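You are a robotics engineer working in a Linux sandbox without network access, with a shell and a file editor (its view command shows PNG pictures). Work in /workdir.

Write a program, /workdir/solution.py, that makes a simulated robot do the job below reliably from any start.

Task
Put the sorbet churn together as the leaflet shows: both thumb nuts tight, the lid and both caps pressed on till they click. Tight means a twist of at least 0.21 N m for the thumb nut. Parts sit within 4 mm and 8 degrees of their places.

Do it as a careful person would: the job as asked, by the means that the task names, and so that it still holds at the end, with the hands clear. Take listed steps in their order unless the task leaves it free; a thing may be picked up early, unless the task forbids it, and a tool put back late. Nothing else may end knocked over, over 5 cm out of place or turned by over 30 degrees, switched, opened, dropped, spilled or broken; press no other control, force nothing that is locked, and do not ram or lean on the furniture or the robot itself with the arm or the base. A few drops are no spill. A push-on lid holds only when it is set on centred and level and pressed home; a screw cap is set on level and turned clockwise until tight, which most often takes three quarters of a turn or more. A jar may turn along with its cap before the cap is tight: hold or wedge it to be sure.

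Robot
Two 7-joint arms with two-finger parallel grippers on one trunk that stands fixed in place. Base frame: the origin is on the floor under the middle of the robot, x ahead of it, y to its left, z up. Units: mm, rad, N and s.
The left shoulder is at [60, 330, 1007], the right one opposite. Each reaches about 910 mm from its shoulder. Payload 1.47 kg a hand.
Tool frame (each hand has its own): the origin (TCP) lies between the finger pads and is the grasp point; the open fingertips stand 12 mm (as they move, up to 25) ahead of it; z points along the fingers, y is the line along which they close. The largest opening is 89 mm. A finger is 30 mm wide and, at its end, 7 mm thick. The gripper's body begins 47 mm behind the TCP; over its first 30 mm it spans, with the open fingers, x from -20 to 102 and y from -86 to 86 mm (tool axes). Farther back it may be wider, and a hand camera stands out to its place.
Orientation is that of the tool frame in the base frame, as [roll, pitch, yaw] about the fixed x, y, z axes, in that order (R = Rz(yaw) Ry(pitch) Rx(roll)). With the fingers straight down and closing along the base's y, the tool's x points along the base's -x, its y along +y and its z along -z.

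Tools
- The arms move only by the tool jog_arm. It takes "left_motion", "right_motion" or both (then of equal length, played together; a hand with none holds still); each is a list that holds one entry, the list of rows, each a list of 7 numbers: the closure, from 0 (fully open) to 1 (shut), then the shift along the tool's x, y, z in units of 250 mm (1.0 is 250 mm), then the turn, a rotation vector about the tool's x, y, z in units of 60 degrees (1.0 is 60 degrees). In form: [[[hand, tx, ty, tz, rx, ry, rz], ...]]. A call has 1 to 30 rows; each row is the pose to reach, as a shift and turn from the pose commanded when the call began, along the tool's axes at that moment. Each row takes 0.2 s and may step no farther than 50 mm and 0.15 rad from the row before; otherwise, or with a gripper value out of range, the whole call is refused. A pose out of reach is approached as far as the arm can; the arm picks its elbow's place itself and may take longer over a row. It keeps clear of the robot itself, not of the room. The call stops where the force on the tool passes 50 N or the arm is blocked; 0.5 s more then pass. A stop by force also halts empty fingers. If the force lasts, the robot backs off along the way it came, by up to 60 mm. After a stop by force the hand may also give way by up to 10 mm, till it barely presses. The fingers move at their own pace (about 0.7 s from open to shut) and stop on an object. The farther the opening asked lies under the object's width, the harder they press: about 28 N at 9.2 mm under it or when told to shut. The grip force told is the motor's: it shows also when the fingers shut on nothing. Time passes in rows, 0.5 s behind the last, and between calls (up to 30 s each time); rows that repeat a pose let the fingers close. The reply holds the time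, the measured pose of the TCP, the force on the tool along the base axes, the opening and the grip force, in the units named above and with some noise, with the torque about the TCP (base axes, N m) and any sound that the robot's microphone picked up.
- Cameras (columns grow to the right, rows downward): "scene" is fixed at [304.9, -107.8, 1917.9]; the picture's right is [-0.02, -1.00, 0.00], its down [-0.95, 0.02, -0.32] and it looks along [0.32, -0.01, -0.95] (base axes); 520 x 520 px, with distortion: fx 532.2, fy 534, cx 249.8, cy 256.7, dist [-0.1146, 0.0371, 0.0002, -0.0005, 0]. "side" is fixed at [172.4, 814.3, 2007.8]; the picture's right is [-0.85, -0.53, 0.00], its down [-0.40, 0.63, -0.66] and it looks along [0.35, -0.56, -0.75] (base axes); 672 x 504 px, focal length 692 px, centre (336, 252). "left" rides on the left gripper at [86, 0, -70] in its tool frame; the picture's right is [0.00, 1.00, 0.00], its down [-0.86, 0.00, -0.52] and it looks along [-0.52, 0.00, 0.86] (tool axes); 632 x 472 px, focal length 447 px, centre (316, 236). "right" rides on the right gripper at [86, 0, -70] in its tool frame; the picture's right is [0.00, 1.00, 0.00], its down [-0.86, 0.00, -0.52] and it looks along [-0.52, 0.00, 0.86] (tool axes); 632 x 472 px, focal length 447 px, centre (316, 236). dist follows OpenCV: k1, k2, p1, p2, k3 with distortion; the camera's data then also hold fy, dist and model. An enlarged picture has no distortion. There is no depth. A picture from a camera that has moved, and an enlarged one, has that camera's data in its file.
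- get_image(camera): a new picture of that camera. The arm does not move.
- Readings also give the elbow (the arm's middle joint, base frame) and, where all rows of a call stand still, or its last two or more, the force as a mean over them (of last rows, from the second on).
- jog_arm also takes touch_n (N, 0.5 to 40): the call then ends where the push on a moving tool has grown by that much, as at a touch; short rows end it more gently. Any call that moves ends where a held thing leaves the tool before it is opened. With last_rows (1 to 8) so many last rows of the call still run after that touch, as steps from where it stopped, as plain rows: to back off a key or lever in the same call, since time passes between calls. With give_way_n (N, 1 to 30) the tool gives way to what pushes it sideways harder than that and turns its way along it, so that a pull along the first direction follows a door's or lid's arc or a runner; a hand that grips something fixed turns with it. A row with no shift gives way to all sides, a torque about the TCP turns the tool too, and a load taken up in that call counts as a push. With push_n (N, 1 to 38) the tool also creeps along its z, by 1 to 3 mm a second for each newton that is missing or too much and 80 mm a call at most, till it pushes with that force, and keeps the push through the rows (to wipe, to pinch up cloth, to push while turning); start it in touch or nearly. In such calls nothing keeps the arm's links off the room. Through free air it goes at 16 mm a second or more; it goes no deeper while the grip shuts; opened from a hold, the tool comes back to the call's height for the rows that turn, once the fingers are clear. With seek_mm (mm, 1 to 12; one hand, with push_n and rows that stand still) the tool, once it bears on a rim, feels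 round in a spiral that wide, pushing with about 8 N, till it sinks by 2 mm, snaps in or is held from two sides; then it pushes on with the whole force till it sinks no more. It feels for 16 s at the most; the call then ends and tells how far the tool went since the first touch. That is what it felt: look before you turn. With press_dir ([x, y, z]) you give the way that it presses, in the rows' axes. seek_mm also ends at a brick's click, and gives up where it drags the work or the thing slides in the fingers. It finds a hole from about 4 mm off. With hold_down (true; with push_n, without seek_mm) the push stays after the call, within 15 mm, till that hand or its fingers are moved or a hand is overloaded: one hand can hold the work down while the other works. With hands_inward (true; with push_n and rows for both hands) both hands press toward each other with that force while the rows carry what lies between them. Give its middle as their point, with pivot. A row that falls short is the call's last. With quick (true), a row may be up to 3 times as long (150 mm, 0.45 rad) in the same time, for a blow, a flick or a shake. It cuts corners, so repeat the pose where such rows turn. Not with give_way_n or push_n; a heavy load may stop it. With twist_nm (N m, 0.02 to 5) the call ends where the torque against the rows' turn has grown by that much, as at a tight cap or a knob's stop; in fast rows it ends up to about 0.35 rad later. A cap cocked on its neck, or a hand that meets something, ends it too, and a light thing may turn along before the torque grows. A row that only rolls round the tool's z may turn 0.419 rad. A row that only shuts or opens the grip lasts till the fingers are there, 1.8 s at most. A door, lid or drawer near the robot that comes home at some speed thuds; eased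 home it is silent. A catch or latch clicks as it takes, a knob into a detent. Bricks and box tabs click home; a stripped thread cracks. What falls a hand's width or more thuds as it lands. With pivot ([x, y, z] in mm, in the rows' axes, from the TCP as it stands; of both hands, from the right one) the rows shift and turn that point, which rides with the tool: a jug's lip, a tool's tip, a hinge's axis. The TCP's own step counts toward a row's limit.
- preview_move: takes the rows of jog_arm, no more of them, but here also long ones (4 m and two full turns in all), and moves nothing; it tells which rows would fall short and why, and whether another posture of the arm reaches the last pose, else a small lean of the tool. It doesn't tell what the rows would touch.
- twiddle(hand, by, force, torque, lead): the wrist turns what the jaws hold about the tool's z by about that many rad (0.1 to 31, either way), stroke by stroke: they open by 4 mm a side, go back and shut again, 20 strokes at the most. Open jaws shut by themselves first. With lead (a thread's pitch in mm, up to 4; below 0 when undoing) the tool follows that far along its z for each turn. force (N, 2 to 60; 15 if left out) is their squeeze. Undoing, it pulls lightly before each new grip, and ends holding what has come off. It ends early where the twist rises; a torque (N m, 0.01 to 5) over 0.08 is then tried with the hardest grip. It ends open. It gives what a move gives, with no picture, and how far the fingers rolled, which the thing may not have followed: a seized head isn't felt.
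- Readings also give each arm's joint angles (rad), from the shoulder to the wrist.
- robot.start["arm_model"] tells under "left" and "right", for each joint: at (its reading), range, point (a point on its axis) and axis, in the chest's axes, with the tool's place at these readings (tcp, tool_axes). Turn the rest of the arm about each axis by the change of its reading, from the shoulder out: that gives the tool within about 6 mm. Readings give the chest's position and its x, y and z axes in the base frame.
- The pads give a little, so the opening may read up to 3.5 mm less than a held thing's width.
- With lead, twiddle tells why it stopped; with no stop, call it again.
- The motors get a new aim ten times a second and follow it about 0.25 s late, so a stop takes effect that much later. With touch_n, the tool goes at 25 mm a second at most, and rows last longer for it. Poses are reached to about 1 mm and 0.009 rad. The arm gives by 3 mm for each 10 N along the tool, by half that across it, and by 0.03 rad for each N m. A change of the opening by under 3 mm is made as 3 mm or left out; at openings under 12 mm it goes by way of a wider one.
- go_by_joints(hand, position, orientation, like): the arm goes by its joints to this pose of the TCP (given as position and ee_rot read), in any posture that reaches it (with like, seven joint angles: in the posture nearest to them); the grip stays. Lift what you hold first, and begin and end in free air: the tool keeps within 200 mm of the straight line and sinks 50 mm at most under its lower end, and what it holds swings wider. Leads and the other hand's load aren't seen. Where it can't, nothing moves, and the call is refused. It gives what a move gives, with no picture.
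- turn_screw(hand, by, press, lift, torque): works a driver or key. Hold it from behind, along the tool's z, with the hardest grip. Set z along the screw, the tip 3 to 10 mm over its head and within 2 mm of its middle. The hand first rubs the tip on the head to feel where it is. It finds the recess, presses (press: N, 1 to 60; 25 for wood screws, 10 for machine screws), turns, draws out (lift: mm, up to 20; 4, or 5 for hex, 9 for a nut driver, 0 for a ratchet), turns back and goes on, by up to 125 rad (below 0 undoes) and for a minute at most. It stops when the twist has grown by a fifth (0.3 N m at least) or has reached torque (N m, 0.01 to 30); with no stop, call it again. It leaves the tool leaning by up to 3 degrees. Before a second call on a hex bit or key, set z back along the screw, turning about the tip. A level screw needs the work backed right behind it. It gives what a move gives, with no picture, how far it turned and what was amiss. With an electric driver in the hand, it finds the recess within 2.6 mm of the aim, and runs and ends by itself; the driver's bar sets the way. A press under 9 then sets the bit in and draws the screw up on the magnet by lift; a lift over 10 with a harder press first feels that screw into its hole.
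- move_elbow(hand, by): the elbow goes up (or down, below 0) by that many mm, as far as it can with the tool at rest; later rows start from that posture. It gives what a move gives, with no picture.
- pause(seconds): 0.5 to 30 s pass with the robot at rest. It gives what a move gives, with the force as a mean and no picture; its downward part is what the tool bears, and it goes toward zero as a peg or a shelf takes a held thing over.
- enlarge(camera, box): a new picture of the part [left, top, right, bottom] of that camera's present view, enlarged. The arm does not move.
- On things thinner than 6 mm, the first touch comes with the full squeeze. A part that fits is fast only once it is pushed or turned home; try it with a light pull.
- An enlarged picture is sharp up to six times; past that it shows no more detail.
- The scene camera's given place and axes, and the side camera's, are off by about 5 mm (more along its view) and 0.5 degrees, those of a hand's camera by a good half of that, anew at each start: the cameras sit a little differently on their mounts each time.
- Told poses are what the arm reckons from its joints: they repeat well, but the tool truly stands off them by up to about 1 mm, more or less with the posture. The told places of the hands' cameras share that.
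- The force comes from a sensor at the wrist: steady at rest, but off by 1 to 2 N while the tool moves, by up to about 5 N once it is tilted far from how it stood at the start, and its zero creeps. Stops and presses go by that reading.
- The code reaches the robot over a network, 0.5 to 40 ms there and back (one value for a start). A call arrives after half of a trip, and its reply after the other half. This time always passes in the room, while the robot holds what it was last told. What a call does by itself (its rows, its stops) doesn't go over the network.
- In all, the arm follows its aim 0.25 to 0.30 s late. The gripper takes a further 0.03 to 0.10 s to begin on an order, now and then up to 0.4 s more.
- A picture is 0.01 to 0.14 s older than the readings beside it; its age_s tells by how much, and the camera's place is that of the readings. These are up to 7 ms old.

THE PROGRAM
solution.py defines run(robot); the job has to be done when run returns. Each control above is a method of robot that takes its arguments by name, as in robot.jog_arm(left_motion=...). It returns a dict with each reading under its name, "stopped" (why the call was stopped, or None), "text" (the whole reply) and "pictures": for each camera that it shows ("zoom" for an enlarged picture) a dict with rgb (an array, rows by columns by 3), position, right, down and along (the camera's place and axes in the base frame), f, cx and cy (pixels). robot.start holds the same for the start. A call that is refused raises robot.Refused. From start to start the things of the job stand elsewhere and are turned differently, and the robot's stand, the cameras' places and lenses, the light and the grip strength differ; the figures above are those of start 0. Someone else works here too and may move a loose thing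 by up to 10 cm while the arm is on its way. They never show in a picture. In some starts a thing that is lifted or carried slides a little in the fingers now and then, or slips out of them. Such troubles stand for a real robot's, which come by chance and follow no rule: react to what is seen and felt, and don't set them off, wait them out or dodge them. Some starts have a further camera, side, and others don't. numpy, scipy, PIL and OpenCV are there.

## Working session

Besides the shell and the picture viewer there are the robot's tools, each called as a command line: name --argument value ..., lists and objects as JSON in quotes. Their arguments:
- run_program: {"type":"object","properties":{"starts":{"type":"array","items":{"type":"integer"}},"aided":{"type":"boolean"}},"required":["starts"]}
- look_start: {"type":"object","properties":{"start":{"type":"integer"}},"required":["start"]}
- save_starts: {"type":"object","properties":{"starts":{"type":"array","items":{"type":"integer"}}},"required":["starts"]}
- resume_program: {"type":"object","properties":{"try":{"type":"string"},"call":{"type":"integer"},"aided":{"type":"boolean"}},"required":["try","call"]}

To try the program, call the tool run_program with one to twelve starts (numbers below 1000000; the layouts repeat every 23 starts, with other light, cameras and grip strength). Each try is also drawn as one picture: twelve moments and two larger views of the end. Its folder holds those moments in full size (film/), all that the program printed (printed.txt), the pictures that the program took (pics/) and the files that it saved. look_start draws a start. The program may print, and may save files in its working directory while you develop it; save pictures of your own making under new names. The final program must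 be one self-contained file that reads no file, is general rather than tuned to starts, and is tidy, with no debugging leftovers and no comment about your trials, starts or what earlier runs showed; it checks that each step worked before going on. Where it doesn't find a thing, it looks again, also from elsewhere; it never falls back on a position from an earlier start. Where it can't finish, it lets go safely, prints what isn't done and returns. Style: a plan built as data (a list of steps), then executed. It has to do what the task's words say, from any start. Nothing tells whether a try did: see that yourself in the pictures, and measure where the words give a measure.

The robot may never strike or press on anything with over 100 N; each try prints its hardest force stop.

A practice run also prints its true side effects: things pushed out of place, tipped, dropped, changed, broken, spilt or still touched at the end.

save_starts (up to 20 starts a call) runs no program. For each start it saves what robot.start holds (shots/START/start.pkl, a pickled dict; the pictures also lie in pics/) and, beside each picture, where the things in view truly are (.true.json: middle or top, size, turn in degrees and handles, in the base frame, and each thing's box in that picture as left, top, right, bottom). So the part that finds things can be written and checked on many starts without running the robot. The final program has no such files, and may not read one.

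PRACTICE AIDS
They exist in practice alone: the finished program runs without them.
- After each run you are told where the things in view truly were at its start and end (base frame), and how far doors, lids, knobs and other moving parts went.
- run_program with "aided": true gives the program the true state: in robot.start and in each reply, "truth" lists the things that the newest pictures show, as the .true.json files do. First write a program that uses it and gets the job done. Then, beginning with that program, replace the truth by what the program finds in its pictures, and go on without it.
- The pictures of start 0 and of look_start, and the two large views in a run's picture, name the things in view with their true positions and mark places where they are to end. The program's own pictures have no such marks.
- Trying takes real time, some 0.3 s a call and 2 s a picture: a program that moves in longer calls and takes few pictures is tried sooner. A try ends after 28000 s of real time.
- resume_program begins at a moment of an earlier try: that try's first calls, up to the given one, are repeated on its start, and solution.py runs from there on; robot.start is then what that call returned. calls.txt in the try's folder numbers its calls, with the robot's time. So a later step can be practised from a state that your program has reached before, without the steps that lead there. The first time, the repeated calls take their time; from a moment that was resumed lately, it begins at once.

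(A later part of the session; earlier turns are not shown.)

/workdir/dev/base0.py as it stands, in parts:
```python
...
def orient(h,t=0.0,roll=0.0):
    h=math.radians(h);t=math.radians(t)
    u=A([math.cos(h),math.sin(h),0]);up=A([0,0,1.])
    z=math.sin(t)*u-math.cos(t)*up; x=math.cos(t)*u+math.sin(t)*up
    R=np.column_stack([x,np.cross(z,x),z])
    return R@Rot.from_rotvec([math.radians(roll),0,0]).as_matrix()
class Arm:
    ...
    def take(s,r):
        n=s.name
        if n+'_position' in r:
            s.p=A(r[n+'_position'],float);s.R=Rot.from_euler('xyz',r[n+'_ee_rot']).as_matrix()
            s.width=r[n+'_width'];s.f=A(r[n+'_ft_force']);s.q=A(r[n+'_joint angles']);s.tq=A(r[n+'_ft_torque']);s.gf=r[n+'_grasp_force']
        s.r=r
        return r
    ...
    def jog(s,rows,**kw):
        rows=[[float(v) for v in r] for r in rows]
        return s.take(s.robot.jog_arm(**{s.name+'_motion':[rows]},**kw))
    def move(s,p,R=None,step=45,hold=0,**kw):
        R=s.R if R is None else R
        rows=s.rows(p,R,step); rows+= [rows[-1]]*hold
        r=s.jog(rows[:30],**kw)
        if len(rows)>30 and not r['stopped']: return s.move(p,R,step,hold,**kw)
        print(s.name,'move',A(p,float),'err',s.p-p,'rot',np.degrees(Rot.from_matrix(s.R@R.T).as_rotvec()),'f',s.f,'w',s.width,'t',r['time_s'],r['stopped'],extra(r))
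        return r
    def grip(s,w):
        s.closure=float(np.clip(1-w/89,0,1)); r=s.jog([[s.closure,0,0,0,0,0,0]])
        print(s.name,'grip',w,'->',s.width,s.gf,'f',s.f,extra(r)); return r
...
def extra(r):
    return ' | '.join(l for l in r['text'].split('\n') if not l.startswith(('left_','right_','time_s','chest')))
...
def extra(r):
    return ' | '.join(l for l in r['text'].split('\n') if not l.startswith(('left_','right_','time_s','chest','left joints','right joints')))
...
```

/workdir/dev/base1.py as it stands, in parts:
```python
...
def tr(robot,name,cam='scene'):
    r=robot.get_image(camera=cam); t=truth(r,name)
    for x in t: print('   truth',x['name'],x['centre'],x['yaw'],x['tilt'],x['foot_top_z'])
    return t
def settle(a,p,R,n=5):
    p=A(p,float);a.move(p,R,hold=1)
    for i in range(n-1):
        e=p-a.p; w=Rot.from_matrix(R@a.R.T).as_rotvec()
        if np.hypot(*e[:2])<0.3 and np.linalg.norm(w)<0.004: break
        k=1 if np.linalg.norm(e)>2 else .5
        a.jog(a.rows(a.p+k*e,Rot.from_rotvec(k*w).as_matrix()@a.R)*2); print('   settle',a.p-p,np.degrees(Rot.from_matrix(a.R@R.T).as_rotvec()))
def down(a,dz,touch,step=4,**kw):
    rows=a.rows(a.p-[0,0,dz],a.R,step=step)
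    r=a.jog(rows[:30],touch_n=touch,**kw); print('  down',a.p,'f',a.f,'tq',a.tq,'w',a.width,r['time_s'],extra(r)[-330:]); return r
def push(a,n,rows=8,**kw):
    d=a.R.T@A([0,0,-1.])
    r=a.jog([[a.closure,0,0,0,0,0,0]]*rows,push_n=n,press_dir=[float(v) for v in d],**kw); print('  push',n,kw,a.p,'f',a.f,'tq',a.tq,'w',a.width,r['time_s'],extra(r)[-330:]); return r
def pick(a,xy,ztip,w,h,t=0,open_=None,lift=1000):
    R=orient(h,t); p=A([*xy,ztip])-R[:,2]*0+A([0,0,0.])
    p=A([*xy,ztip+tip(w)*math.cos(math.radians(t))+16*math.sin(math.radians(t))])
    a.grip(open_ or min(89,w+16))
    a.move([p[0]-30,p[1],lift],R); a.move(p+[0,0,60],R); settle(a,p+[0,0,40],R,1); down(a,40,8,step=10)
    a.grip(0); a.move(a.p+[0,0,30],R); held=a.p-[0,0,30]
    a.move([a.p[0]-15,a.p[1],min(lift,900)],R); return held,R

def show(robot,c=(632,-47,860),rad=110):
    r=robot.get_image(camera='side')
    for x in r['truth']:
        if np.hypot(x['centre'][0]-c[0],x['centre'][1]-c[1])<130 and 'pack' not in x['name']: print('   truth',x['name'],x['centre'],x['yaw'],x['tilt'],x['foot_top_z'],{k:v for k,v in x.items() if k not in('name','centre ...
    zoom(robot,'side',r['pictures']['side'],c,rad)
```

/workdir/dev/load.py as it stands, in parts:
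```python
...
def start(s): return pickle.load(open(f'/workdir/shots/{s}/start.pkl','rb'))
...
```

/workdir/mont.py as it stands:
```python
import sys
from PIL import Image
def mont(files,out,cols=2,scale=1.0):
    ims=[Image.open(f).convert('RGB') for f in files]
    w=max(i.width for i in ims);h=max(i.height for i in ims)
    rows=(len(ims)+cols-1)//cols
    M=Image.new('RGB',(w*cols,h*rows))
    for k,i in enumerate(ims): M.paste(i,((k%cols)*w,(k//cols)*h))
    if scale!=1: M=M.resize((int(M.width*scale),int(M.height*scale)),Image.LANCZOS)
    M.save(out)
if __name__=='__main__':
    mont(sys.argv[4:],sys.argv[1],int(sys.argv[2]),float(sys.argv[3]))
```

```bash
cd /workdir; cut -c1-330 runs/007_start14/printed.txt | head -32; ls runs/007_start14/pics; tail -3 runs/007_start14/calls.txt; python3 mont.py /tmp/a.png 3 1 $(ls runs/007_start14/pics/*zoom.png | tail -2) $(ls runs/007_start14/pics/*left.png | tail -1)
```

```text
left grip 44 -> 43.9 0.2 f [-0.1  0.1 -0.4] 
left move [636. 367. 900.] err [-0.4  0.5 -1.2] rot [ 0.09  0.11 -0.23] f [-0.5 -0.2 -0.3] w 43.9 t 199.8 None 
left move [666.   367.   839.74] err [0.2  0.8  1.26] rot [0.09 0.11 0.11] f [-0.3 -0.2 -0.5] w 43.9 t 200.8 None 
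left move [666.   367.   819.74] err [ 0.5  -0.1   0.46] rot [-0.38 -0.29  0.06] f [ 0.1  0.1 -0.2] w 43.9 t 201.8 None 
  down [666.4 366.9 779.6] f [0.2 0.3 0.5] tq [-0.06  0.02 -0.01] w 43.9 203.9 
left grip 0 -> 26.5 24.7 f [0.  0.4 0.1] 
left move [666.4 366.9 809.7] err [ 0.1 -0.3  0.5] rot [ 0.09 -0.11  0.06] f [-0.2  0.2 -0.3] w 26.5 t 206.0 None 
left move [651.5 366.6 900. ] err [ 0.  -0.3  0.1] rot [ 0.09 -0.11  0.06] f [-0.1 -0.1 -0.3] w 26.5 t 207.3 None 
left move [640. 300. 970.] err [-0.3  0.4 -0.8] rot [-0.02  0.11  0.  ] f [-0.2  0.4 -0.7] w 26.5 t 208.4 None 
left move [632. -47. 970.] err [0.8 0.3 0.2] rot [ 0.41 -0.15  0.  ] f [-0.1  0.6 -0.2] w 26.5 t 210.5 None 
left move [631.7 -47.  950.2] err [-0.4 -1.  -0.8] rot [-0.26  0.4  -0.11] f [-0.1  0.1 -0.9] w 26.5 t 211.5 None 
   settle [-0.3 -0.9  0.2] [-0.28  0.34  0.  ]
   settle [0.4 0.5 0.1] [-0.14 -0.13  0.  ]
   settle [0.3 0.4 0.4] [-0.14 -0.13  0.  ]
   settle [-0.9  0.   0.5] [-0.14 -0.13 -0.11]
  down [631.2 -47.1 920. ] f [ 0.   0.2 -0.2] tq [-0.04  0.    0.  ] w 26.5 218.0 
left move [631.7 -47.  894.2] err [-0.3 -0.1  0.2] rot [ 0.34 -0.    0.  ] f [-0.1  0.2 -0.4] w 26.5 t 219.1 None 
   settle [-0.4 -0.1  0.1] [ 0.34 -0.    0.  ]
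   settle [ 0.3  0.2 -0.1] [-0.14 -0.13 -0.11]
   settle [ 0.3  0.2 -0.1] [-0.14 -0.13  0.  ]
   settle [ 0.4  0.1 -0.3] [ 0.21  0.47 -0.11]
  down [632.6 -47.4 885.3] f [-0.2  0.1  0.7] tq [-0.01 -0.05  0.  ] w 26.0 224.8 stopped in row 7 (left hand): the force on the tool changed by as much as was asked; the commanded pose now lies on the row's line, as far along as the tool got
SEAT 109.09999999999991
  push 10 {} [632.7 -47.5 884.9] f [-1.1  1.2  8.7] tq [0.01 0.04 0.  ] w 26.0 226.3 
SEAT 108.69999999999993
  push 15 {} [633.  -47.4 883.8] f [-3.7  3.1 14.2] tq [0.08 0.12 0.  ] w 26.0 227.9 heard: snap
SEAT 107.59999999999991
  push 20 {} [633.4 -47.8 883.8] f [-6.1  4.3 20.4] tq [0.16 0.16 0.  ] w 26.0 229.4 
SEAT 107.59999999999991
  push 25 {} [633.2 -47.9 883.4] f [-9.3  6.8 25.4] tq [ 0.12  0.21 -0.01] w 26.0 231.0 
SEAT 107.19999999999993
  push 30 {} [633.3 -48.  882.9] f [-10.1   6.4  29.5] tq [ 0.22  0.25 -0.08] w 26.0 232.5 
190_side.json
190_side.png
191_zoom.json
191_zoom.png
207_left.json
207_left.png
215_side.json
215_side.png
216_zoom.json
216_zoom.png
179 268.8 s get_image
180 268.8 s enlarge
181 269.6 s jog_arm
```

View /tmp/a.png

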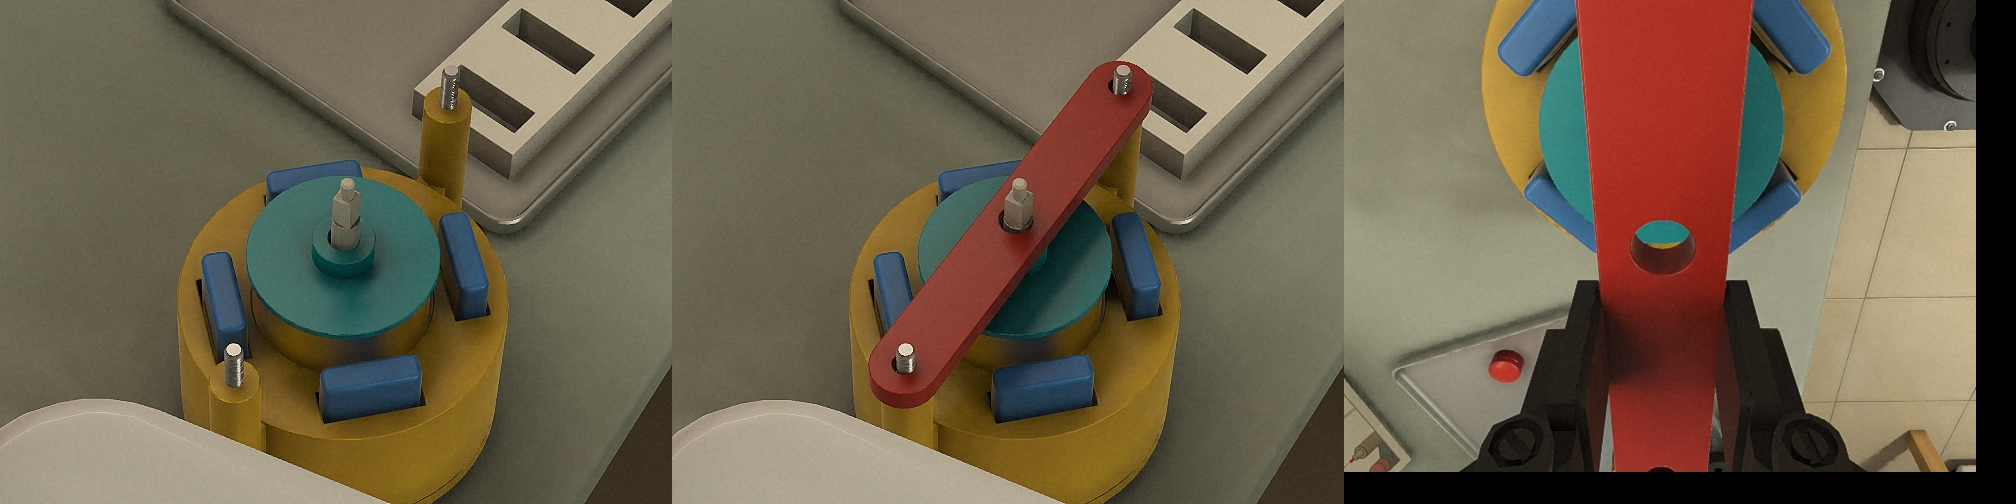

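```bash
cd /workdir/dev
cat > e6.py <<'E'
def twid(a,**kw):
    r=a.take(a.robot.twiddle(hand=a.name,**kw)); print('  twiddle',kw,a.p,'f',a.f,'tq',a.tq,'w',a.width,a.q[6],r['time_s'],extra(r),[k for k in r if not k.startswith(('left','right'))]); return r
def run(robot):
    L=Arm(robot,'left');Rr=Arm(robot,'right');a=L
    held,R=pick(a,(583,318),744+3,27.5,0,0,lift=900)
    dz=held[2]-744
    a.move([600,300,970],R);R=orient(0);a.move([633.5,41,970],R);settle(a,[633.5,41,899+dz],R)
    robot.get_image(camera='left')
    down(a,20,4,step=2);print('SEAT',a.p[2]-dz-740)
    robot.get_image(camera='left')
    twid(a,by=3,force=15,lead=1.25,torque=0.3);print('SEAT',a.p[2]-dz-740)
    show(robot)
    for i in range(3):
        r=twid(a,by=31,force=15,lead=1.25,torque=0.3);print('SEAT',a.p[2]-dz-740)
        show(robot)
        if 'twist' in extra(r): break
    a.grip(44);a.move([a.p[0],a.p[1],980],R);a.move([500,300,1000],orient(0));show(robot)
    a.move([500,300,1001],orient(0))
E
cat base0.py base1.py e6.py > ../solution.py
```

```text
(no output)
```

resume_program --try "007_start14" --call 181 --aided true

```text
start 14: the program ran to its end; ended at 312 s after 36 calls; force stops 0; side effects: none; picture: runs/008_start14/film.png
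truly, at the start (base frame, mm): churn tub middle [632.0, -47.0, 818.0], turned -91.0 degrees; steel canister middle [738.0, -402.0, 794.0], turned -99.0 degrees; freezer pack middle [651.0, -225.0, 790.0], turned -9.0 degrees; freezer pack middle [643.0, -274.0, 790.0], turned -9.0 degrees; freezer pack middle [635.0, -324.0, 790.0], turned -9.0 degrees; freezer pack middle [626.0, -373.0, 790.0], turned -9.0 degrees; churn paddle middle [759.0, -278.0, 821.0], turned -99.0 degrees; cross bar middle [784.0, 303.0, 750.0], turned -70.0 degrees; crank middle [625.0, 231.0, 772.0], turned -70.0 degrees; wooden grip middle [673.0, 291.0, 762.0], turned 137.0 degrees; canister lid middle [666.0, 367.0, 755.0], turned -70.0 degrees; thumb nut middle [583.0, 318.0, 751.0], turned -39.0 degrees; thumb nut middle [716.0, 229.0, 751.0], turned 13.0 degrees; red hub cap middle [764.0, 181.0, 751.0], turned -70.0 degrees; green grip cap middle [702.0, 173.0, 751.0], turned -70.0 degrees; baking tray middle [704.0, 285.0, 746.0], turned -70.0 degrees
truly, at the end (base frame, mm): churn tub middle [632.0, -47.0, 818.0], turned -91.0 degrees; steel canister middle [633.0, -48.0, 804.0], turned -99.0 degrees; freezer pack middle [670.0, -86.0, 800.0], turned -137.0 degrees; freezer pack middle [671.0, -10.0, 800.0], turned -47.0 degrees; freezer pack middle [594.0, -8.0, 800.0], turned -137.0 degrees; freezer pack middle [592.0, -85.0, 800.0], turned -47.0 degrees; churn paddle middle [632.0, -48.0, 835.0], turned -91.0 degrees; cross bar middle [633.0, -47.0, 878.0], turned -91.0 degrees; crank middle [626.0, 237.0, 772.0], turned -71.0 degrees; wooden grip middle [674.0, 296.0, 762.0], turned 136.0 degrees; canister lid middle [633.0, -48.0, 859.0], turned -89.0 degrees; thumb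 nut middle [606.0, 34.0, 753.0], turned 0.0 degrees; thumb nut middle [717.0, 234.0, 751.0], turned 12.0 degrees; red hub cap middle [764.0, 185.0, 751.0], turned -71.0 degrees; green grip cap middle [702.0, 177.0, 751.0], turned -71.0 degrees; baking tray middle [705.0, 290.0, 746.0], turned -71.0 degrees
ar [633.0, -47.0, 878.0] -91.0 0 [872.0, 884.0] {}
   truth canister lid [633.0, -48.0, 859.0] -89.0 0 [848.0, 870.0] {}
   truth thumb nut [606.0, 34.0, 753.0] 0.0 90 [735.0, 771.0] {}
  twiddle {'by': 31, 'force': 15, 'lead': 1.25, 'torque': 0.3} [631.7  40.  926.3] f [-0.1 -0.3 -0.3] tq [ 0.04 -0.01  0.  ] w 0.0 -2.367 300.3 fingers rolled: 0.0 | strokes: 0 | stopped: the jaws are shut, and hold nothing ['stopped', 'text', 'time_s', 'chest position', 'chest axes', 'fingers rolled', 'strokes', 'truth', 'pictures']
SEAT 158.0
   truth churn tub [632.0, -47.0, 818.0] -91.0 0 [740.0, 896.0] {}
   truth steel canister [633.0, -48.0, 804.0] -99.0 0 [754.0, 854.0] {}
   truth churn paddle [632.0, -48.0, 835.0] -91.0 0 [758.0, 911.0] {}
   truth cross bar [633.0, -47.0, 878.0] -91.0 0 [872.0, 884.0] {}
   truth canister lid [633.0, -48.0, 859.0] -89.0 0 [848.0, 870.0] {}
   truth thumb nut [606.0, 34.0, 753.0] 0.0 90 [735.0, 771.0] {}
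  twiddle {'by': 31, 'force': 15, 'lead': 1.25, 'torque': 0.3} [631.7  40.  926.3] f [-0.1 -0.3 -0.2] tq [ 0.04 -0.02  0.01] w 0.0 -2.367 302.4 fingers rolled: 0.0 | strokes: 0 | stopped: the jaws are shut, and hold nothing ['stopped', 'text', 'time_s', 'chest position', 'chest axes', 'fingers rolled', 'strokes', 'truth', 'pictures']
SEAT 158.0
   truth churn tub [632.0, -47.0, 818.0] -91.0 0 [740.0, 896.0] {}
   truth steel canister [633.0, -48.0, 804.0] -99.0 0 [754.0, 854.0] {}
   truth churn paddle [632.0, -48.0, 835.0] -91.0 0 [758.0, 911.0] {}
   truth cross bar [633.0, -47.0, 878.0] -91.0 0 [872.0, 884.0] {}
   truth canister lid [633.0, -48.0, 859.0] -89.0 0 [848.0, 870.0] {}
   truth thumb nut [606.0, 34.0, 753.0] 0.0 90 [735.0, 771.0] {}
left grip 44 -> 43.7 0.0 f [ 0.  -0.3 -0.3] 
left move [631.7  40.  980. ] err [ 0.3 -0.7 -0.1] rot [0.03 0.29 0.11] f [-0.4 -0.2  0.2] w 43.7 t 308.6 None 
left move [ 500.  300. 1000.] err [-0.6  0.8 -0.5] rot [-0.09 -0.11 -0.  ] f [-0.3 -0.2 -0.3] w 43.7 t 310.7 None 
   truth churn tub [632.0, -47.0, 818.0] -91.0 0 [740.0, 896.0] {}
   truth steel canister [633.0, -48.0, 804.0] -99.0 0 [754.0, 854.0] {}
   truth churn paddle [632.0, -48.0, 835.0] -91.0 0 [758.0, 911.0] {}
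   truth cross bar [633.0, -47.0, 878.0] -91.0 0 [872.0, 884.0] {}
   truth canister lid [633.0, -48.0, 859.0] -89.0 0 [848.0, 870.0] {}
   truth thumb nut [606.0, 34.0, 753.0] 0.0 90 [735.0, 771.0] {}
left move [ 500.  300. 1001.] err [ 0.6 -0.6 -0.7] rot [-0.09 -0.11 -0.  ] f [ 0.   0.1 -0.4] w 43.7 t 311.5 None
```

```bash
cd /workdir; grep -v truth runs/008_start14/printed.txt | cut -c1-400 | head -24; ls runs/008_start14/pics; python3 mont.py /tmp/a.png 3 1 $(ls runs/008_start14/pics/*left.png | tail -2) $(ls runs/008_start14/pics/*zoom.png | tail -5 | head -1) 
```

```text
left grip 43.5 -> 43.9 0.2 f [0.1 0.1 0. ] 
left move [553. 318. 900.] err [-1.  -0.2  0.2] rot [0.21 0.12 0.23] f [-0.1  0.3 -0.7] w 43.9 t 271.6 None 
left move [583.   318.   831.76] err [ 0.3   0.1  -0.46] rot [-0.38  0.17 -0.29] f [-0.1 -0.1 -0.4] w 43.9 t 272.7 None 
left move [583.   318.   811.76] err [ 0.5  -1.1   0.54] rot [ 0.21 -0.17  0.17] f [ 0.2 -0.3 -0.2] w 43.9 t 273.7 None 
  down [583.7 316.7 774.8] f [-2.4 -0.2  5.7] tq [-0.19  0.1  -0.05] w 44.4 275.8 
left grip 0 -> 26.5 25.1 f [ 1.  -2.2  6. ] 
left move [585.6 315.2 806.7] err [-2.   2.7 -4.4] rot [0.49 0.29 0.23] f [-0.3 -0.2 -0.4] w 26.5 t 277.8 None 
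left move [568.6 317.9 900. ] err [ 0.3 -0.7 -0.5] rot [-0.09  0.29 -0.11] f [ 0.   0.2 -1. ] w 26.5 t 279.0 None 
left move [600. 300. 970.] err [-0.6 -0.1  0.3] rot [-0.02  0.    0.  ] f [ 0.2  0.1 -0.4] w 26.5 t 279.9 None 
left move [633.5  41.  970. ] err [0.3 1.3 0.3] rot [ 0.09 -0.17  0.11] f [ 0.5  0.7 -0.1] w 26.5 t 281.7 None 
left move [633.5  41.  927.3] err [-0.4 -0.9  0.3] rot [-0.02 -0.06 -0.  ] f [ 0.1  0.2 -0.2] w 25.5 t 282.6 None 
   settle [-0.2 -0.8  0.4] [-0.02 -0.06 -0.  ]
   settle [-0.1 -0.8  0.5] [-0.02 -0.06 -0.  ]
   settle [0.3 0.4 0. ] [-0.02 -0.11 -0.  ]
   settle [ 0.2  0.3 -0.1] [ 0.03 -0.11  0.  ]
  down [634.3  41.  926.4] f [ 0.1 -0.1  0.9] tq [-0.01  0.    0.02] w 25.5 287.6 stopped in row 3 (left hand): the force on the tool changed by as much as was asked; the commanded pose now lies on the row's line, as far along as the tool got
SEAT 158.10000000000002
SEAT 158.0
SEAT 158.0
SEAT 158.0
SEAT 158.0
left grip 44 -> 43.7 0.0 f [ 0.  -0.3 -0.3] 
left move [631.7  40.  980. ] err [ 0.3 -0.7 -0.1] rot [0.03 0.29 0.11] f [-0.4 -0.2  0.2] w 43.7 t 308.6 None 
left move [ 500.  300. 1000.] err [-0.6  0.8 -0.5] rot [-0.09 -0.11 -0.  ] f [-0.3 -0.2 -0.3] w 43.7 t 310.7 None 
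236_left.json
236_left.png
238_left.json
238_left.png
240_side.json
240_side.png
241_zoom.json
241_zoom.png
243_side.json
243_side.png
244_zoom.json
244_zoom.png
247_side.json
247_side.png
248_zoom.json
248_zoom.png
250_side.json
250_side.png
251_zoom.json
251_zoom.png
255_side.json
255_side.png
256_zoom.json
256_zoom.png
```

View /tmp/a.png

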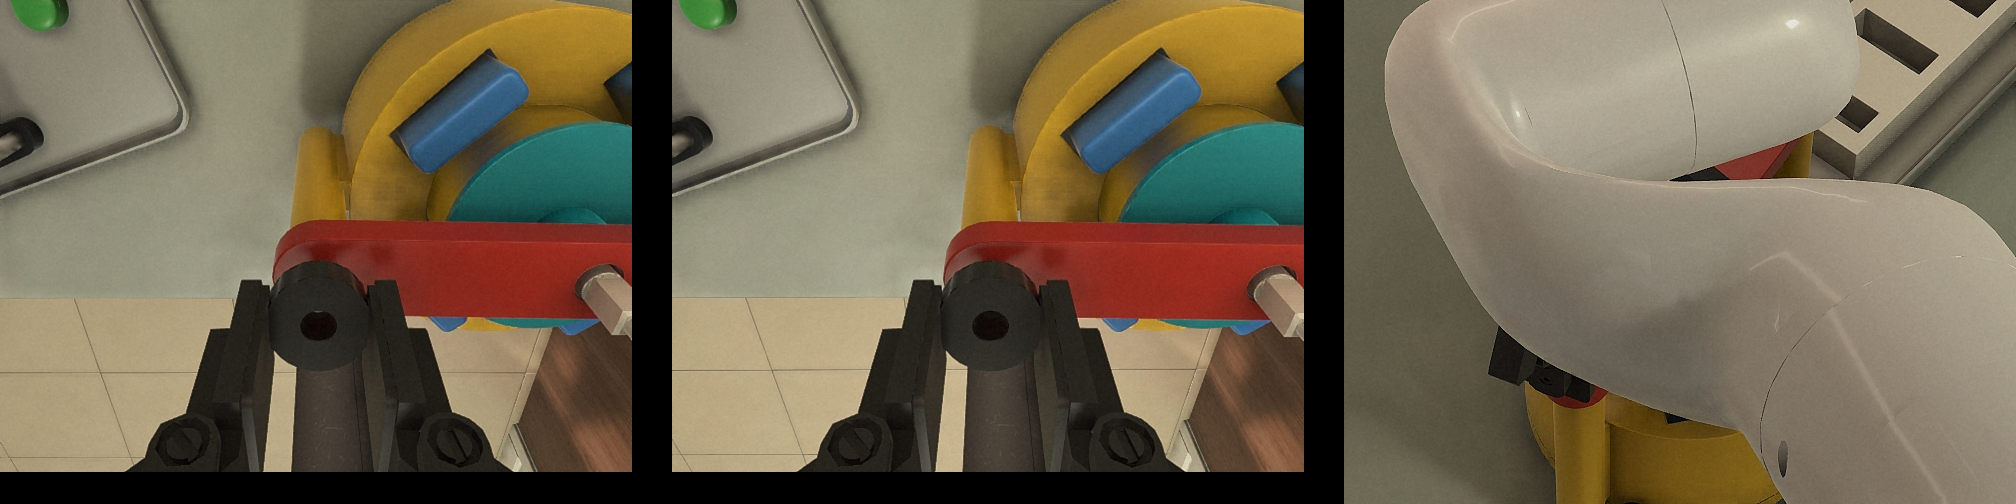

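```bash
cd /workdir/dev; python3 - <<'E'
s=open('e6.py').read()
s=s.replace("(583,318)","(716,229)").replace("""    robot.get_image(camera='left')
    twid""","""    push(a,5,rows=3);print('SEAT',a.p[2]-dz-740)
    if a.p[2]-dz-740>155: push(a,8,seek_mm=3);print('SEAT',a.p[2]-dz-740)
    robot.get_image(camera='left')
    twid""").replace("settle(a,[633.5,41,899+dz],R)","settle(a,[633.5,41,902+dz],R)").replace("show(robot)\n","tr(robot,'thumb nut','left')\n",2)
open('e6.py','w').write(s)
E
cat base0.py base1.py e6.py > ../solution.py
```

```text
(no output)
```

resume_program --try "007_start14" --call 181 --aided true

```text
start 14: the program ran to its end; ended at 456 s after 33 calls; force stops 0; side effects: none; picture: runs/009_start14/film.png
truly, at the start (base frame, mm): churn tub middle [632.0, -47.0, 818.0], turned -91.0 degrees; steel canister middle [738.0, -402.0, 794.0], turned -99.0 degrees; freezer pack middle [651.0, -225.0, 790.0], turned -9.0 degrees; freezer pack middle [643.0, -274.0, 790.0], turned -9.0 degrees; freezer pack middle [635.0, -324.0, 790.0], turned -9.0 degrees; freezer pack middle [626.0, -373.0, 790.0], turned -9.0 degrees; churn paddle middle [759.0, -278.0, 821.0], turned -99.0 degrees; cross bar middle [784.0, 303.0, 750.0], turned -70.0 degrees; crank middle [625.0, 231.0, 772.0], turned -70.0 degrees; wooden grip middle [673.0, 291.0, 762.0], turned 137.0 degrees; canister lid middle [666.0, 367.0, 755.0], turned -70.0 degrees; thumb nut middle [583.0, 318.0, 751.0], turned -39.0 degrees; thumb nut middle [716.0, 229.0, 751.0], turned 13.0 degrees; red hub cap middle [764.0, 181.0, 751.0], turned -70.0 degrees; green grip cap middle [702.0, 173.0, 751.0], turned -70.0 degrees; baking tray middle [704.0,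 285.0, 746.0], turned -70.0 degrees
truly, at the end (base frame, mm): churn tub middle [632.0, -44.0, 818.0], turned -93.0 degrees; steel canister middle [633.0, -44.0, 804.0], turned -101.0 degrees; freezer pack middle [669.0, -84.0, 800.0], turned -139.0 degrees; freezer pack middle [673.0, -8.0, 800.0], turned -48.0 degrees; freezer pack middle [596.0, -3.0, 800.0], turned -139.0 degrees; freezer pack middle [590.0, -80.0, 800.0], turned -49.0 degrees; churn paddle middle [632.0, -44.0, 835.0], turned -93.0 degrees; cross bar middle [633.0, -43.0, 878.0], turned -93.0 degrees; crank middle [625.0, 231.0, 772.0], turned -70.0 degrees; wooden grip middle [673.0, 291.0, 762.0], turned 137.0 degrees; canister lid middle [633.0, -44.0, 859.0], turned -91.0 degrees; thumb nut middle [583.0, 318.0, 751.0], turned -39.0 degrees; thumb nut middle [637.0, 44.0, 891.0], turned -10.0 degrees; red hub cap middle [764.0, 181.0, 751.0], turned -70.0 degrees; green grip cap middle [702.0, 173.0, 751.0], turned -70.0 degrees; baking tray middle [704.0, 285.0, 746.0], turned -70.0 degrees
.01] w 40.7 -2.358 299.9 fingers rolled: 3.002 | strokes: 2 ['stopped', 'text', 'time_s', 'chest position', 'chest axes', 'fingers rolled', 'strokes', 'truth', 'pictures']
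SEAT 147.80000000000007
   truth thumb nut [583.0, 318.0, 751.0] -39.0 0 [744.0, 759.0]
   truth thumb nut [634.0, 41.0, 898.0] -155.0 0 [891.0, 906.0]
  twiddle {'by': 31, 'force': 15, 'lead': 1.25, 'torque': 0.3} [633.9  41.1 913. ] f [-0.1 -0.2 -0.3] tq [ 0.03 -0.01 -0.01] w 40.0 -2.834 369.6 fingers rolled: 19.373 | strokes: 7 ['stopped', 'text', 'time_s', 'chest position', 'chest axes', 'fingers rolled', 'strokes', 'truth', 'pictures']
SEAT 145.20000000000005
   truth thumb nut [583.0, 318.0, 751.0] -39.0 0 [744.0, 759.0]
   truth thumb nut [634.0, 41.0, 895.0] 179.0 0 [887.0, 902.0]
  twiddle {'by': 31, 'force': 15, 'lead': 1.25, 'torque': 0.3} [636.5  43.5 910.1] f [-0.1 -0.3 -0.3] tq [ 0.04 -0.02  0.  ] w 38.9 -2.847 430.6 fingers rolled: 15.708 | strokes: 6 ['stopped', 'text', 'time_s', 'chest position', 'chest axes', 'fingers rolled', 'strokes', 'truth', 'pictures']
SEAT 142.30000000000007
   truth thumb nut [583.0, 318.0, 751.0] -39.0 0 [744.0, 759.0]
   truth thumb nut [637.0, 44.0, 891.0] 0.0 0 [884.0, 899.0]
  twiddle {'by': 31, 'force': 15, 'lead': 1.25, 'torque': 0.3} [635.6  44.1 910.3] f [ 0.1  0.3 -0.3] tq [-0.04  0.01  0.01] w 39.1 -0.047 450.0 fingers rolled: 0.035 | strokes: 2 | stopped: the twist at the wrist rose to the torque asked for ['stopped', 'text', 'time_s', 'chest position', 'chest axes', 'fingers rolled', 'strokes', 'truth', 'pictures']
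SEAT 142.5
   truth thumb nut [583.0, 318.0, 751.0] -39.0 0 [744.0, 759.0]
   truth thumb nut [637.0, 44.0, 891.0] -10.0 0 [884.0, 899.0]
left grip 44 -> 43.9 0.1 f [ 0.1  0.3 -0.4] 
left move [635.6  44.1 980. ] err [0.5 0.1 0.2] rot [ 0.21  0.11 -0.23] f [ 0.1 -0.1  0. ] w 43.9 t 452.4 None 
left move [ 500.  300. 1000.] err [ 0.4 -0.9 -0.5] rot [-0.02 -0.17  0.11] f [0.  0.1 0. ] w 43.9 t 455.1 None 
   truth churn tub [632.0, -44.0, 818.0] -93.0 0 [740.0, 896.0] {}
   truth steel canister [633.0, -44.0, 804.0] -101.0 0 [754.0, 854.0] {}
   truth churn paddle [632.0, -44.0, 835.0] -93.0 0 [758.0, 911.0] {}
   truth cross bar [633.0, -43.0, 878.0] -93.0 0 [872.0, 884.0] {}
   truth canister lid [633.0, -44.0, 859.0] -91.0 0 [848.0, 870.0] {}
   truth thumb nut [637.0, 44.0, 891.0] -10.0 0 [884.0, 899.0] {}
left move [ 500.  300. 1001.] err [ 0.3  0.2 -0.7] rot [-0.02 -0.17  0.11] f [-0.1  0.6  0.1] w 43.9 t 455.9 None
```

```bash
cd /workdir; cut -c1-420 runs/009_start14/printed.txt | sed -n 4,40p; ls runs/009_start14/pics | tail -22; tail -2 runs/009_start14/calls.txt
```

```text
left move [716.   229.   811.76] err [-0.1  -0.6   0.84] rot [ 0.09 -0.29 -0.4 ] f [ 0.  -0.1 -0.1] w 43.9 t 274.0 None 
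  down [715.9 228.6 772.3] f [ 0.1  0.2 -0.2] tq [-0.03  0.02  0.01] w 43.9 276.1 
left grip 0 -> 27.1 24.7 f [0.1 0.2 0. ] 
left move [715.7 228.7 802.2] err [ 0.8 -0.2 -0.4] rot [0.03 0.17 0.11] f [ 0.   0.3 -0.3] w 27.1 t 278.8 None 
left move [701.5 228.5 900. ] err [-0.5  0.6  0.2] rot [-0.09 -0.17  0.11] f [ 0.3 -0.1  0. ] w 27.1 t 280.1 None 
left move [600. 300. 970.] err [-1.6  0.4 -1.6] rot [-0.09 -0.    0.17] f [-0.2  0.  -1.3] w 27.1 t 281.4 None 
left move [633.5  41.  970. ] err [0.7 0.2 1.5] rot [ 0.26 -0.11 -0.06] f [0.3 0.3 0.2] w 27.1 t 283.2 None 
left move [633.5  41.  929.8] err [-0.8 -0.9 -0.5] rot [ 0.03  0.29 -0.11] f [-0.4  0.  -0.1] w 27.1 t 284.3 None 
   settle [ 0.  -0.7  0.2] [ 0.03  0.29 -0.11]
   settle [-0.2 -0.6  0.2] [-0.32 -0.29 -0.12]
   settle [ 0.  -0.3  0.3] [ 0.21 -0.17 -0.11]
   settle [ 0.2 -0.4  0.5] [ 0.03  0.29 -0.11]
  down [634.2  40.6 925.1] f [ 0.  -0.4  0.1] tq [ 0.05 -0.01  0.03] w 26.9 290.7 stopped in row 6 (left hand): the force on the tool changed by as much as was asked; the commanded pose now lies on the row's line, as far along as the tool got
SEAT 157.30000000000007
  push 5 {} [633.6  41.3 919.5] f [-2.7  1.4  4.1] tq [-0.02  0.03 -0.01] w 26.9 291.8 
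SEAT 151.70000000000005
  twiddle {'by': 3, 'force': 15, 'lead': 1.25, 'torque': 0.3} [633.8  41.3 915.6] f [-0.3 -0.1 -0.3] tq [ 0.   -0.05  0.01] w 40.7 -2.358 299.9 fingers rolled: 3.002 | strokes: 2 ['stopped', 'text', 'time_s', 'chest position', 'chest axes', 'fingers rolled', 'strokes', 'truth', 'pictures']
SEAT 147.80000000000007
   truth thumb nut [583.0, 318.0, 751.0] -39.0 0 [744.0, 759.0]
   truth thumb nut [634.0, 41.0, 898.0] -155.0 0 [891.0, 906.0]
  twiddle {'by': 31, 'force': 15, 'lead': 1.25, 'torque': 0.3} [633.9  41.1 913. ] f [-0.1 -0.2 -0.3] tq [ 0.03 -0.01 -0.01] w 40.0 -2.834 369.6 fingers rolled: 19.373 | strokes: 7 ['stopped', 'text', 'time_s', 'chest position', 'chest axes', 'fingers rolled', 'strokes', 'truth', 'pictures']
SEAT 145.20000000000005
   truth thumb nut [583.0, 318.0, 751.0] -39.0 0 [744.0, 759.0]
   truth thumb nut [634.0, 41.0, 895.0] 179.0 0 [887.0, 902.0]
  twiddle {'by': 31, 'force': 15, 'lead': 1.25, 'torque': 0.3} [636.5  43.5 910.1] f [-0.1 -0.3 -0.3] tq [ 0.04 -0.02  0.  ] w 38.9 -2.847 430.6 fingers rolled: 15.708 | strokes: 6 ['stopped', 'text', 'time_s', 'chest position', 'chest axes', 'fingers rolled', 'strokes', 'truth', 'pictures']
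SEAT 142.30000000000007
   truth thumb nut [583.0, 318.0, 751.0] -39.0 0 [744.0, 759.0]
   truth thumb nut [637.0, 44.0, 891.0] 0.0 0 [884.0, 899.0]
  twiddle {'by': 31, 'force': 15, 'lead': 1.25, 'torque': 0.3} [635.6  44.1 910.3] f [ 0.1  0.3 -0.3] tq [-0.04  0.01  0.01] w 39.1 -0.047 450.0 fingers rolled: 0.035 | strokes: 2 | stopped: the twist at the wrist rose to the torque asked for ['stopped', 'text', 'time_s', 'chest position', 'chest axes', 'fingers rolled', 'strokes', 'truth', 'pictures']
SEAT 142.5
   truth thumb nut [583.0, 318.0, 751.0] -39.0 0 [744.0, 759.0]
   truth thumb nut [637.0, 44.0, 891.0] -10.0 0 [884.0, 899.0]
left grip 44 -> 43.9 0.1 f [ 0.1  0.3 -0.4] 
left move [635.6  44.1 980. ] err [0.5 0.1 0.2] rot [ 0.21  0.11 -0.23] f [ 0.1 -0.1  0. ] w 43.9 t 452.4 None 
left move [ 500.  300. 1000.] err [ 0.4 -0.9 -0.5] rot [-0.02 -0.17  0.11] f [0.  0.1 0. ] w 43.9 t 455.1 None 
   truth churn tub [632.0, -44.0, 818.0] -93.0 0 [740.0, 896.0] {}
   truth steel canister [633.0, -44.0, 804.0] -101.0 0 [754.0, 854.0] {}
237_left.json
237_left.png
240_left.json
240_left.png
243_left.json
243_left.png
246_left.json
246_left.png
249_left.json
249_left.png
251_left.json
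251_left.png
256_side.json
256_side.png
257_zoom.json
257_zoom.png
213 455.2 s enlarge
214 455.9 s jog_arm
```

```bash
cd /workdir; tail -18 runs/009_start14/calls.txt; cd dev
cat > e7.py <<'E'
def twid(a,**kw):
    r=a.take(a.robot.twiddle(hand=a.name,**kw)); print('  twiddle',kw,a.p,'f',a.f,'tq',a.tq,'w',a.width,a.q[6],r['time_s'],extra(r)); return r
def yaw(a): return math.degrees(math.atan2(a.R[1,0],a.R[0,0]))
def run(robot):
    a=Arm(robot,'left');a.closure=1-40/89
    print(a.p,yaw(a))
    settle(a,[a.p[0],a.p[1],884+5+24.8],orient(0))
    for i in range(3):
        r=twid(a,by=31,force=8,lead=1.25,torque=0.07);tr(robot,'thumb nut','left')
        if 'stopped' in extra(r): break
    settle(a,[a.p[0],a.p[1],884+5+24.8],orient(40))
    a.grip(0);print(a.tq)
    for k in range(12):
        a.jog([[1,0,0,0,0,0,2/60]]*3);print('turn',round(yaw(a),1),a.tq,a.f,a.p,extra(a.r))
        if abs(a.tq[2])>.33: break
    r=robot.get_image(camera='left');print([(t['name'],t['centre'],t['yaw']) for t in r['truth'] if 'nut' in t['name'] or 'tub' in t['name']])
    a.grip(40);a.grip(0)
    for k in range(8):
        a.jog([[1,0,0,0,0,0,-1/60]]*3);print('back',round(yaw(a),1),a.tq,a.f,a.p,extra(a.r))
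    r=robot.get_image(camera='left');print([(t['name'],t['centre'],t['yaw']) for t in r['truth'] if 'nut' in t['name'] or 'tub' in t['name']])
    a.grip(40);a.grip(0)
    for k in range(25):
        a.jog([[1,0,0,0,0,0,3/60]]*3);print('turn',round(yaw(a),1),a.tq,a.f,a.p,extra(a.r))
        if abs(a.tq[2])>1: break
    r=robot.get_image(camera='left');print([(t['name'],t['centre'],t['yaw']) for t in r['truth'] if 'nut' in t['name'] or 'tub' in t['name']])
E
cat base0.py base1.py e7.py > ../solution.py
```

```text
197 288.8 s get_image
198 290.7 s jog_arm
199 291.8 s jog_arm
200 291.8 s get_image
201 299.9 s twiddle
202 300.0 s get_image
203 369.6 s twiddle
204 369.7 s get_image
205 430.6 s twiddle
206 430.6 s get_image
207 450.0 s twiddle
208 450.0 s get_image
209 451.0 s jog_arm
210 452.4 s jog_arm
211 455.1 s jog_arm
212 455.2 s get_image
213 455.2 s enlarge
214 455.9 s jog_arm
```

resume_program --try "009_start14" --call 203 --aided true

```text
start 14: the program crashed; ended at 371 s after 2 calls; force stops 0; side effects: none; picture: runs/010_start14/film.png
truly, at the start (base frame, mm): churn tub middle [632.0, -47.0, 818.0], turned -91.0 degrees; steel canister middle [738.0, -402.0, 794.0], turned -99.0 degrees; freezer pack middle [651.0, -225.0, 790.0], turned -9.0 degrees; freezer pack middle [643.0, -274.0, 790.0], turned -9.0 degrees; freezer pack middle [635.0, -324.0, 790.0], turned -9.0 degrees; freezer pack middle [626.0, -373.0, 790.0], turned -9.0 degrees; churn paddle middle [759.0, -278.0, 821.0], turned -99.0 degrees; cross bar middle [784.0, 303.0, 750.0], turned -70.0 degrees; crank middle [625.0, 231.0, 772.0], turned -70.0 degrees; wooden grip middle [673.0, 291.0, 762.0], turned 137.0 degrees; canister lid middle [666.0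, 367.0, 755.0], turned -70.0 degrees; thumb nut middle [583.0, 318.0, 751.0], turned -39.0 degrees; thumb nut middle [716.0, 229.0, 751.0], turned 13.0 degrees; red hub cap middle [764.0, 181.0, 751.0], turned -70.0 degrees; green grip cap middle [702.0, 173.0, 751.0], turned -70.0 degrees; baking tray middle [704.0, 285.0, 746.0], turned -70.0 degrees
truly, at the end (base frame, mm): churn tub middle [632.0, -46.0, 818.0], turned -91.0 degrees; steel canister middle [632.0, -47.0, 804.0], turned -99.0 degrees; freezer pack middle [670.0, -85.0, 800.0], turned -138.0 degrees; freezer pack middle [671.0, -10.0, 800.0], turned -47.0 degrees; freezer pack middle [594.0, -7.0, 800.0], turned -137.0 degrees; freezer pack middle [591.0, -84.0, 800.0], turned -47.0 degrees; churn paddle middle [632.0, -47.0, 835.0], turned -91.0 degrees; cross bar middle [632.0, -46.0, 878.0], turned -91.0 degrees; crank middle [625.0, 231.0, 772.0], turned -70.0 degrees; wooden grip middle [673.0, 291.0, 762.0], turned 137.0 degrees; canister lid middle [632.0, -47.0, 859.0], turned -90.0 degrees; thumb nut middle [583.0, 318.0, 751.0], turned -39.0 degrees; thumb nut middle [634.0, 42.0, 894.0], turned 171.0 degrees; red hub cap middle [764.0, 181.0, 751.0], turned -70.0 degrees; green grip cap middle [702.0, 173.0, 751.0], turned -70.0 degrees; baking tray middle [704.0, 285.0, 746.0], turned -70.0 degrees
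[634.   40.9 912.6] 157.7925767790287
left move [634.   40.9 913.8] err [ 0.6  1.1 -0.9] rot [  0.33  -1.08 127.3 ] f [-0.3  0.1  0. ] w 40.0 t 371.3 None left hand out of reach, approached as far as the arm can: row 5 (row 5: joint 7 at its end (1 is at the shoulder); short by 0.0 mm and 0.157 rad)
Traceback (most recent call last):
  File "solution.py", line 114, in run
    settle(a,[a.p[0],a.p[1],884+5+24.8],orient(0))
    ~~~~~~^^^^^^^^^^^^^^^^^^^^^^^^^^^^^^^^^^^^^^^^
  File "solution.py", line 88, in settle
    a.jog(a.rows(a.p+k*e,Rot.from_rotvec(k*w).as_matrix()@a.R)*2); print('   settle',a.p-p,np.degrees(Rot.from_matrix(a.R@R.T).as_rotvec()))
    ~~~~~^^^^^^^^^^^^^^^^^^^^^^^^^^^^^^^^^^^^^^^^^^^^^^^^^^^^^^^^
  File "solution.py", line 29, in jog
    return s.take(s.robot.jog_arm(**{s.name+'_motion':[rows]},**kw))
                  ~~~~~~~~~~~~~~~^^^^^^^^^^^^^^^^^^^^^^^^^^^^^^^^^^
Refused: row 9 steps farther than a row can; nothing moved
```

```bash
cd /workdir; cut -c1-300 runs/010_start14/printed.txt | grep -v settle; tail -2 runs/010_start14/calls.txt
```

```text
[634.   40.9 912.6] 157.7925767790287
left move [634.   40.9 913.8] err [ 0.6  1.1 -0.9] rot [  0.33  -1.08 127.3 ] f [-0.3  0.1  0. ] w 40.0 t 371.3 None left hand out of reach, approached as far as the arm can: row 5 (row 5: joint 7 at its end (1 is at the shoulder); short by 0.0 mm and 0.157 rad)
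Traceback (most recent call last):
  File "solution.py", line 114, in run
  File "solution.py", line 29, in jog
    return s.take(s.robot.jog_arm(**{s.name+'_motion':[rows]},**kw))
                  ~~~~~~~~~~~~~~~^^^^^^^^^^^^^^^^^^^^^^^^^^^^^^^^^^
Refused: row 9 steps farther than a row can; nothing moved
203 369.6 s twiddle
204 371.3 s jog_arm
```

```bash
cd /workdir/dev; python3 - <<'E'
s=open('e7.py').read()
s=s.replace("def run(robot):","""def unwind(a,h):
    for k in range(2):
        if abs(a.q[6])>1.8: a.move(a.p,Rot.from_rotvec([0,0,-np.sign(a.q[6])*1.2]).as_matrix()@a.R)
    settle(a,[a.p[0],a.p[1],884+5+24.8],orient(h))
def run(robot):""").replace("    settle(a,[a.p[0],a.p[1],884+5+24.8],orient(0))\n","    unwind(a,0)\n").replace("    settle(a,[a.p[0],a.p[1],884+5+24.8],orient(40))\n","    unwind(a,40)\n")
open('e7.py','w').write(s)
import pickle
d=pickle.load(open('/workdir/shots/0/start.pkl','rb'))
for h in('left','right'):
    m=d['arm_model'][h]; print(h, m.keys() if hasattr(m,'keys') else type(m))
    print(m)
E
cat base0.py base1.py e7.py > ../solution.py
```

```text
left dict_keys(['at', 'range', 'point', 'axis', 'slides', 'tcp', 'tool_axes'])
{'at': [-0.15464, 0.14364, -0.47874, 1.72718, 0.06789, 1.28718, 2.49425], 'range': [[-3.05433, 3.05433], [-2.02458, 2.05949], [-3.05433, 3.05433], [-0.05236, 3.15905], [-3.05433, 3.05433], [-1.65806, 3.10669], [-3.05433, 3.05433]], 'point': [[60.0, 330.0, 0.0], [60.0, 330.0, 0.0], [101.4, 336.5, 290.0], [143.3, 367.5, 283.3], [425.8, 574.8, 261.7], [425.8, 574.8, 261.7], [486.4, 620.8, 164.8]], 'axis': [[0.0, 0.0, -1.0], [-0.154, 0.9881, 0.0], [-0.1414, -0.022, -0.9897], [-0.5871, 0.8068, 0.0659], [-0.7653, -0.5798, 0.2797], [-0.6037, 0.7972, 0.0008], [0.0004, -0.0008, 1.0]], 'slides': [False, False, False, False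, False, False, False], 'tcp': [486.3, 620.9, 15.0], 'tool_axes': [[-1.0, -0.0007, 0.0004], [-0.0007, 1.0, 0.0008], [-0.0004, 0.0008, -1.0]]}
right dict_keys(['at', 'range', 'point', 'axis', 'slides', 'tcp', 'tool_axes'])
{'at': [1.32139, -0.72641, -0.6915, 2.02528, -0.44192, 1.70239, -2.437], 'range': [[-3.05433, 3.05433], [-2.02458, 2.05949], [-3.05433, 3.05433], [-0.05236, 3.15905], [-3.05433, 3.05433], [-1.65806, 3.10669], [-3.05433, 3.05433]], 'point': [[60.0, -330.0, 0.0], [60.0, -330.0, 0.0], [12.0, -518.6, 219.1], [51.9, -497.5, 245.9], [324.9, -308.6, 360.4], [324.9, -308.6, 360.4], [382.8, -259.4, 263.4]], 'axis': [[0.0, 0.0, 1.0], [-0.9691, 0.2468, 0.0], [-0.1639, -0.6436, 0.7476], [-0.6288, 0.6521, 0.4235], [0.7549, 0.6426, 0.1314], [-0.6482, 0.7615, -0.0005], [0.0005, -0.0002, -1.0]], 'slides': [False, False, False, False, False, False, False], 'tcp': [382.9, -259.4, 113.6], 'tool_axes': [[-1.0, -0.0006, -0.0005], [-0.0006, 1.0, -0.0002], [0.0005, -0.0002, -1.0]]}
```

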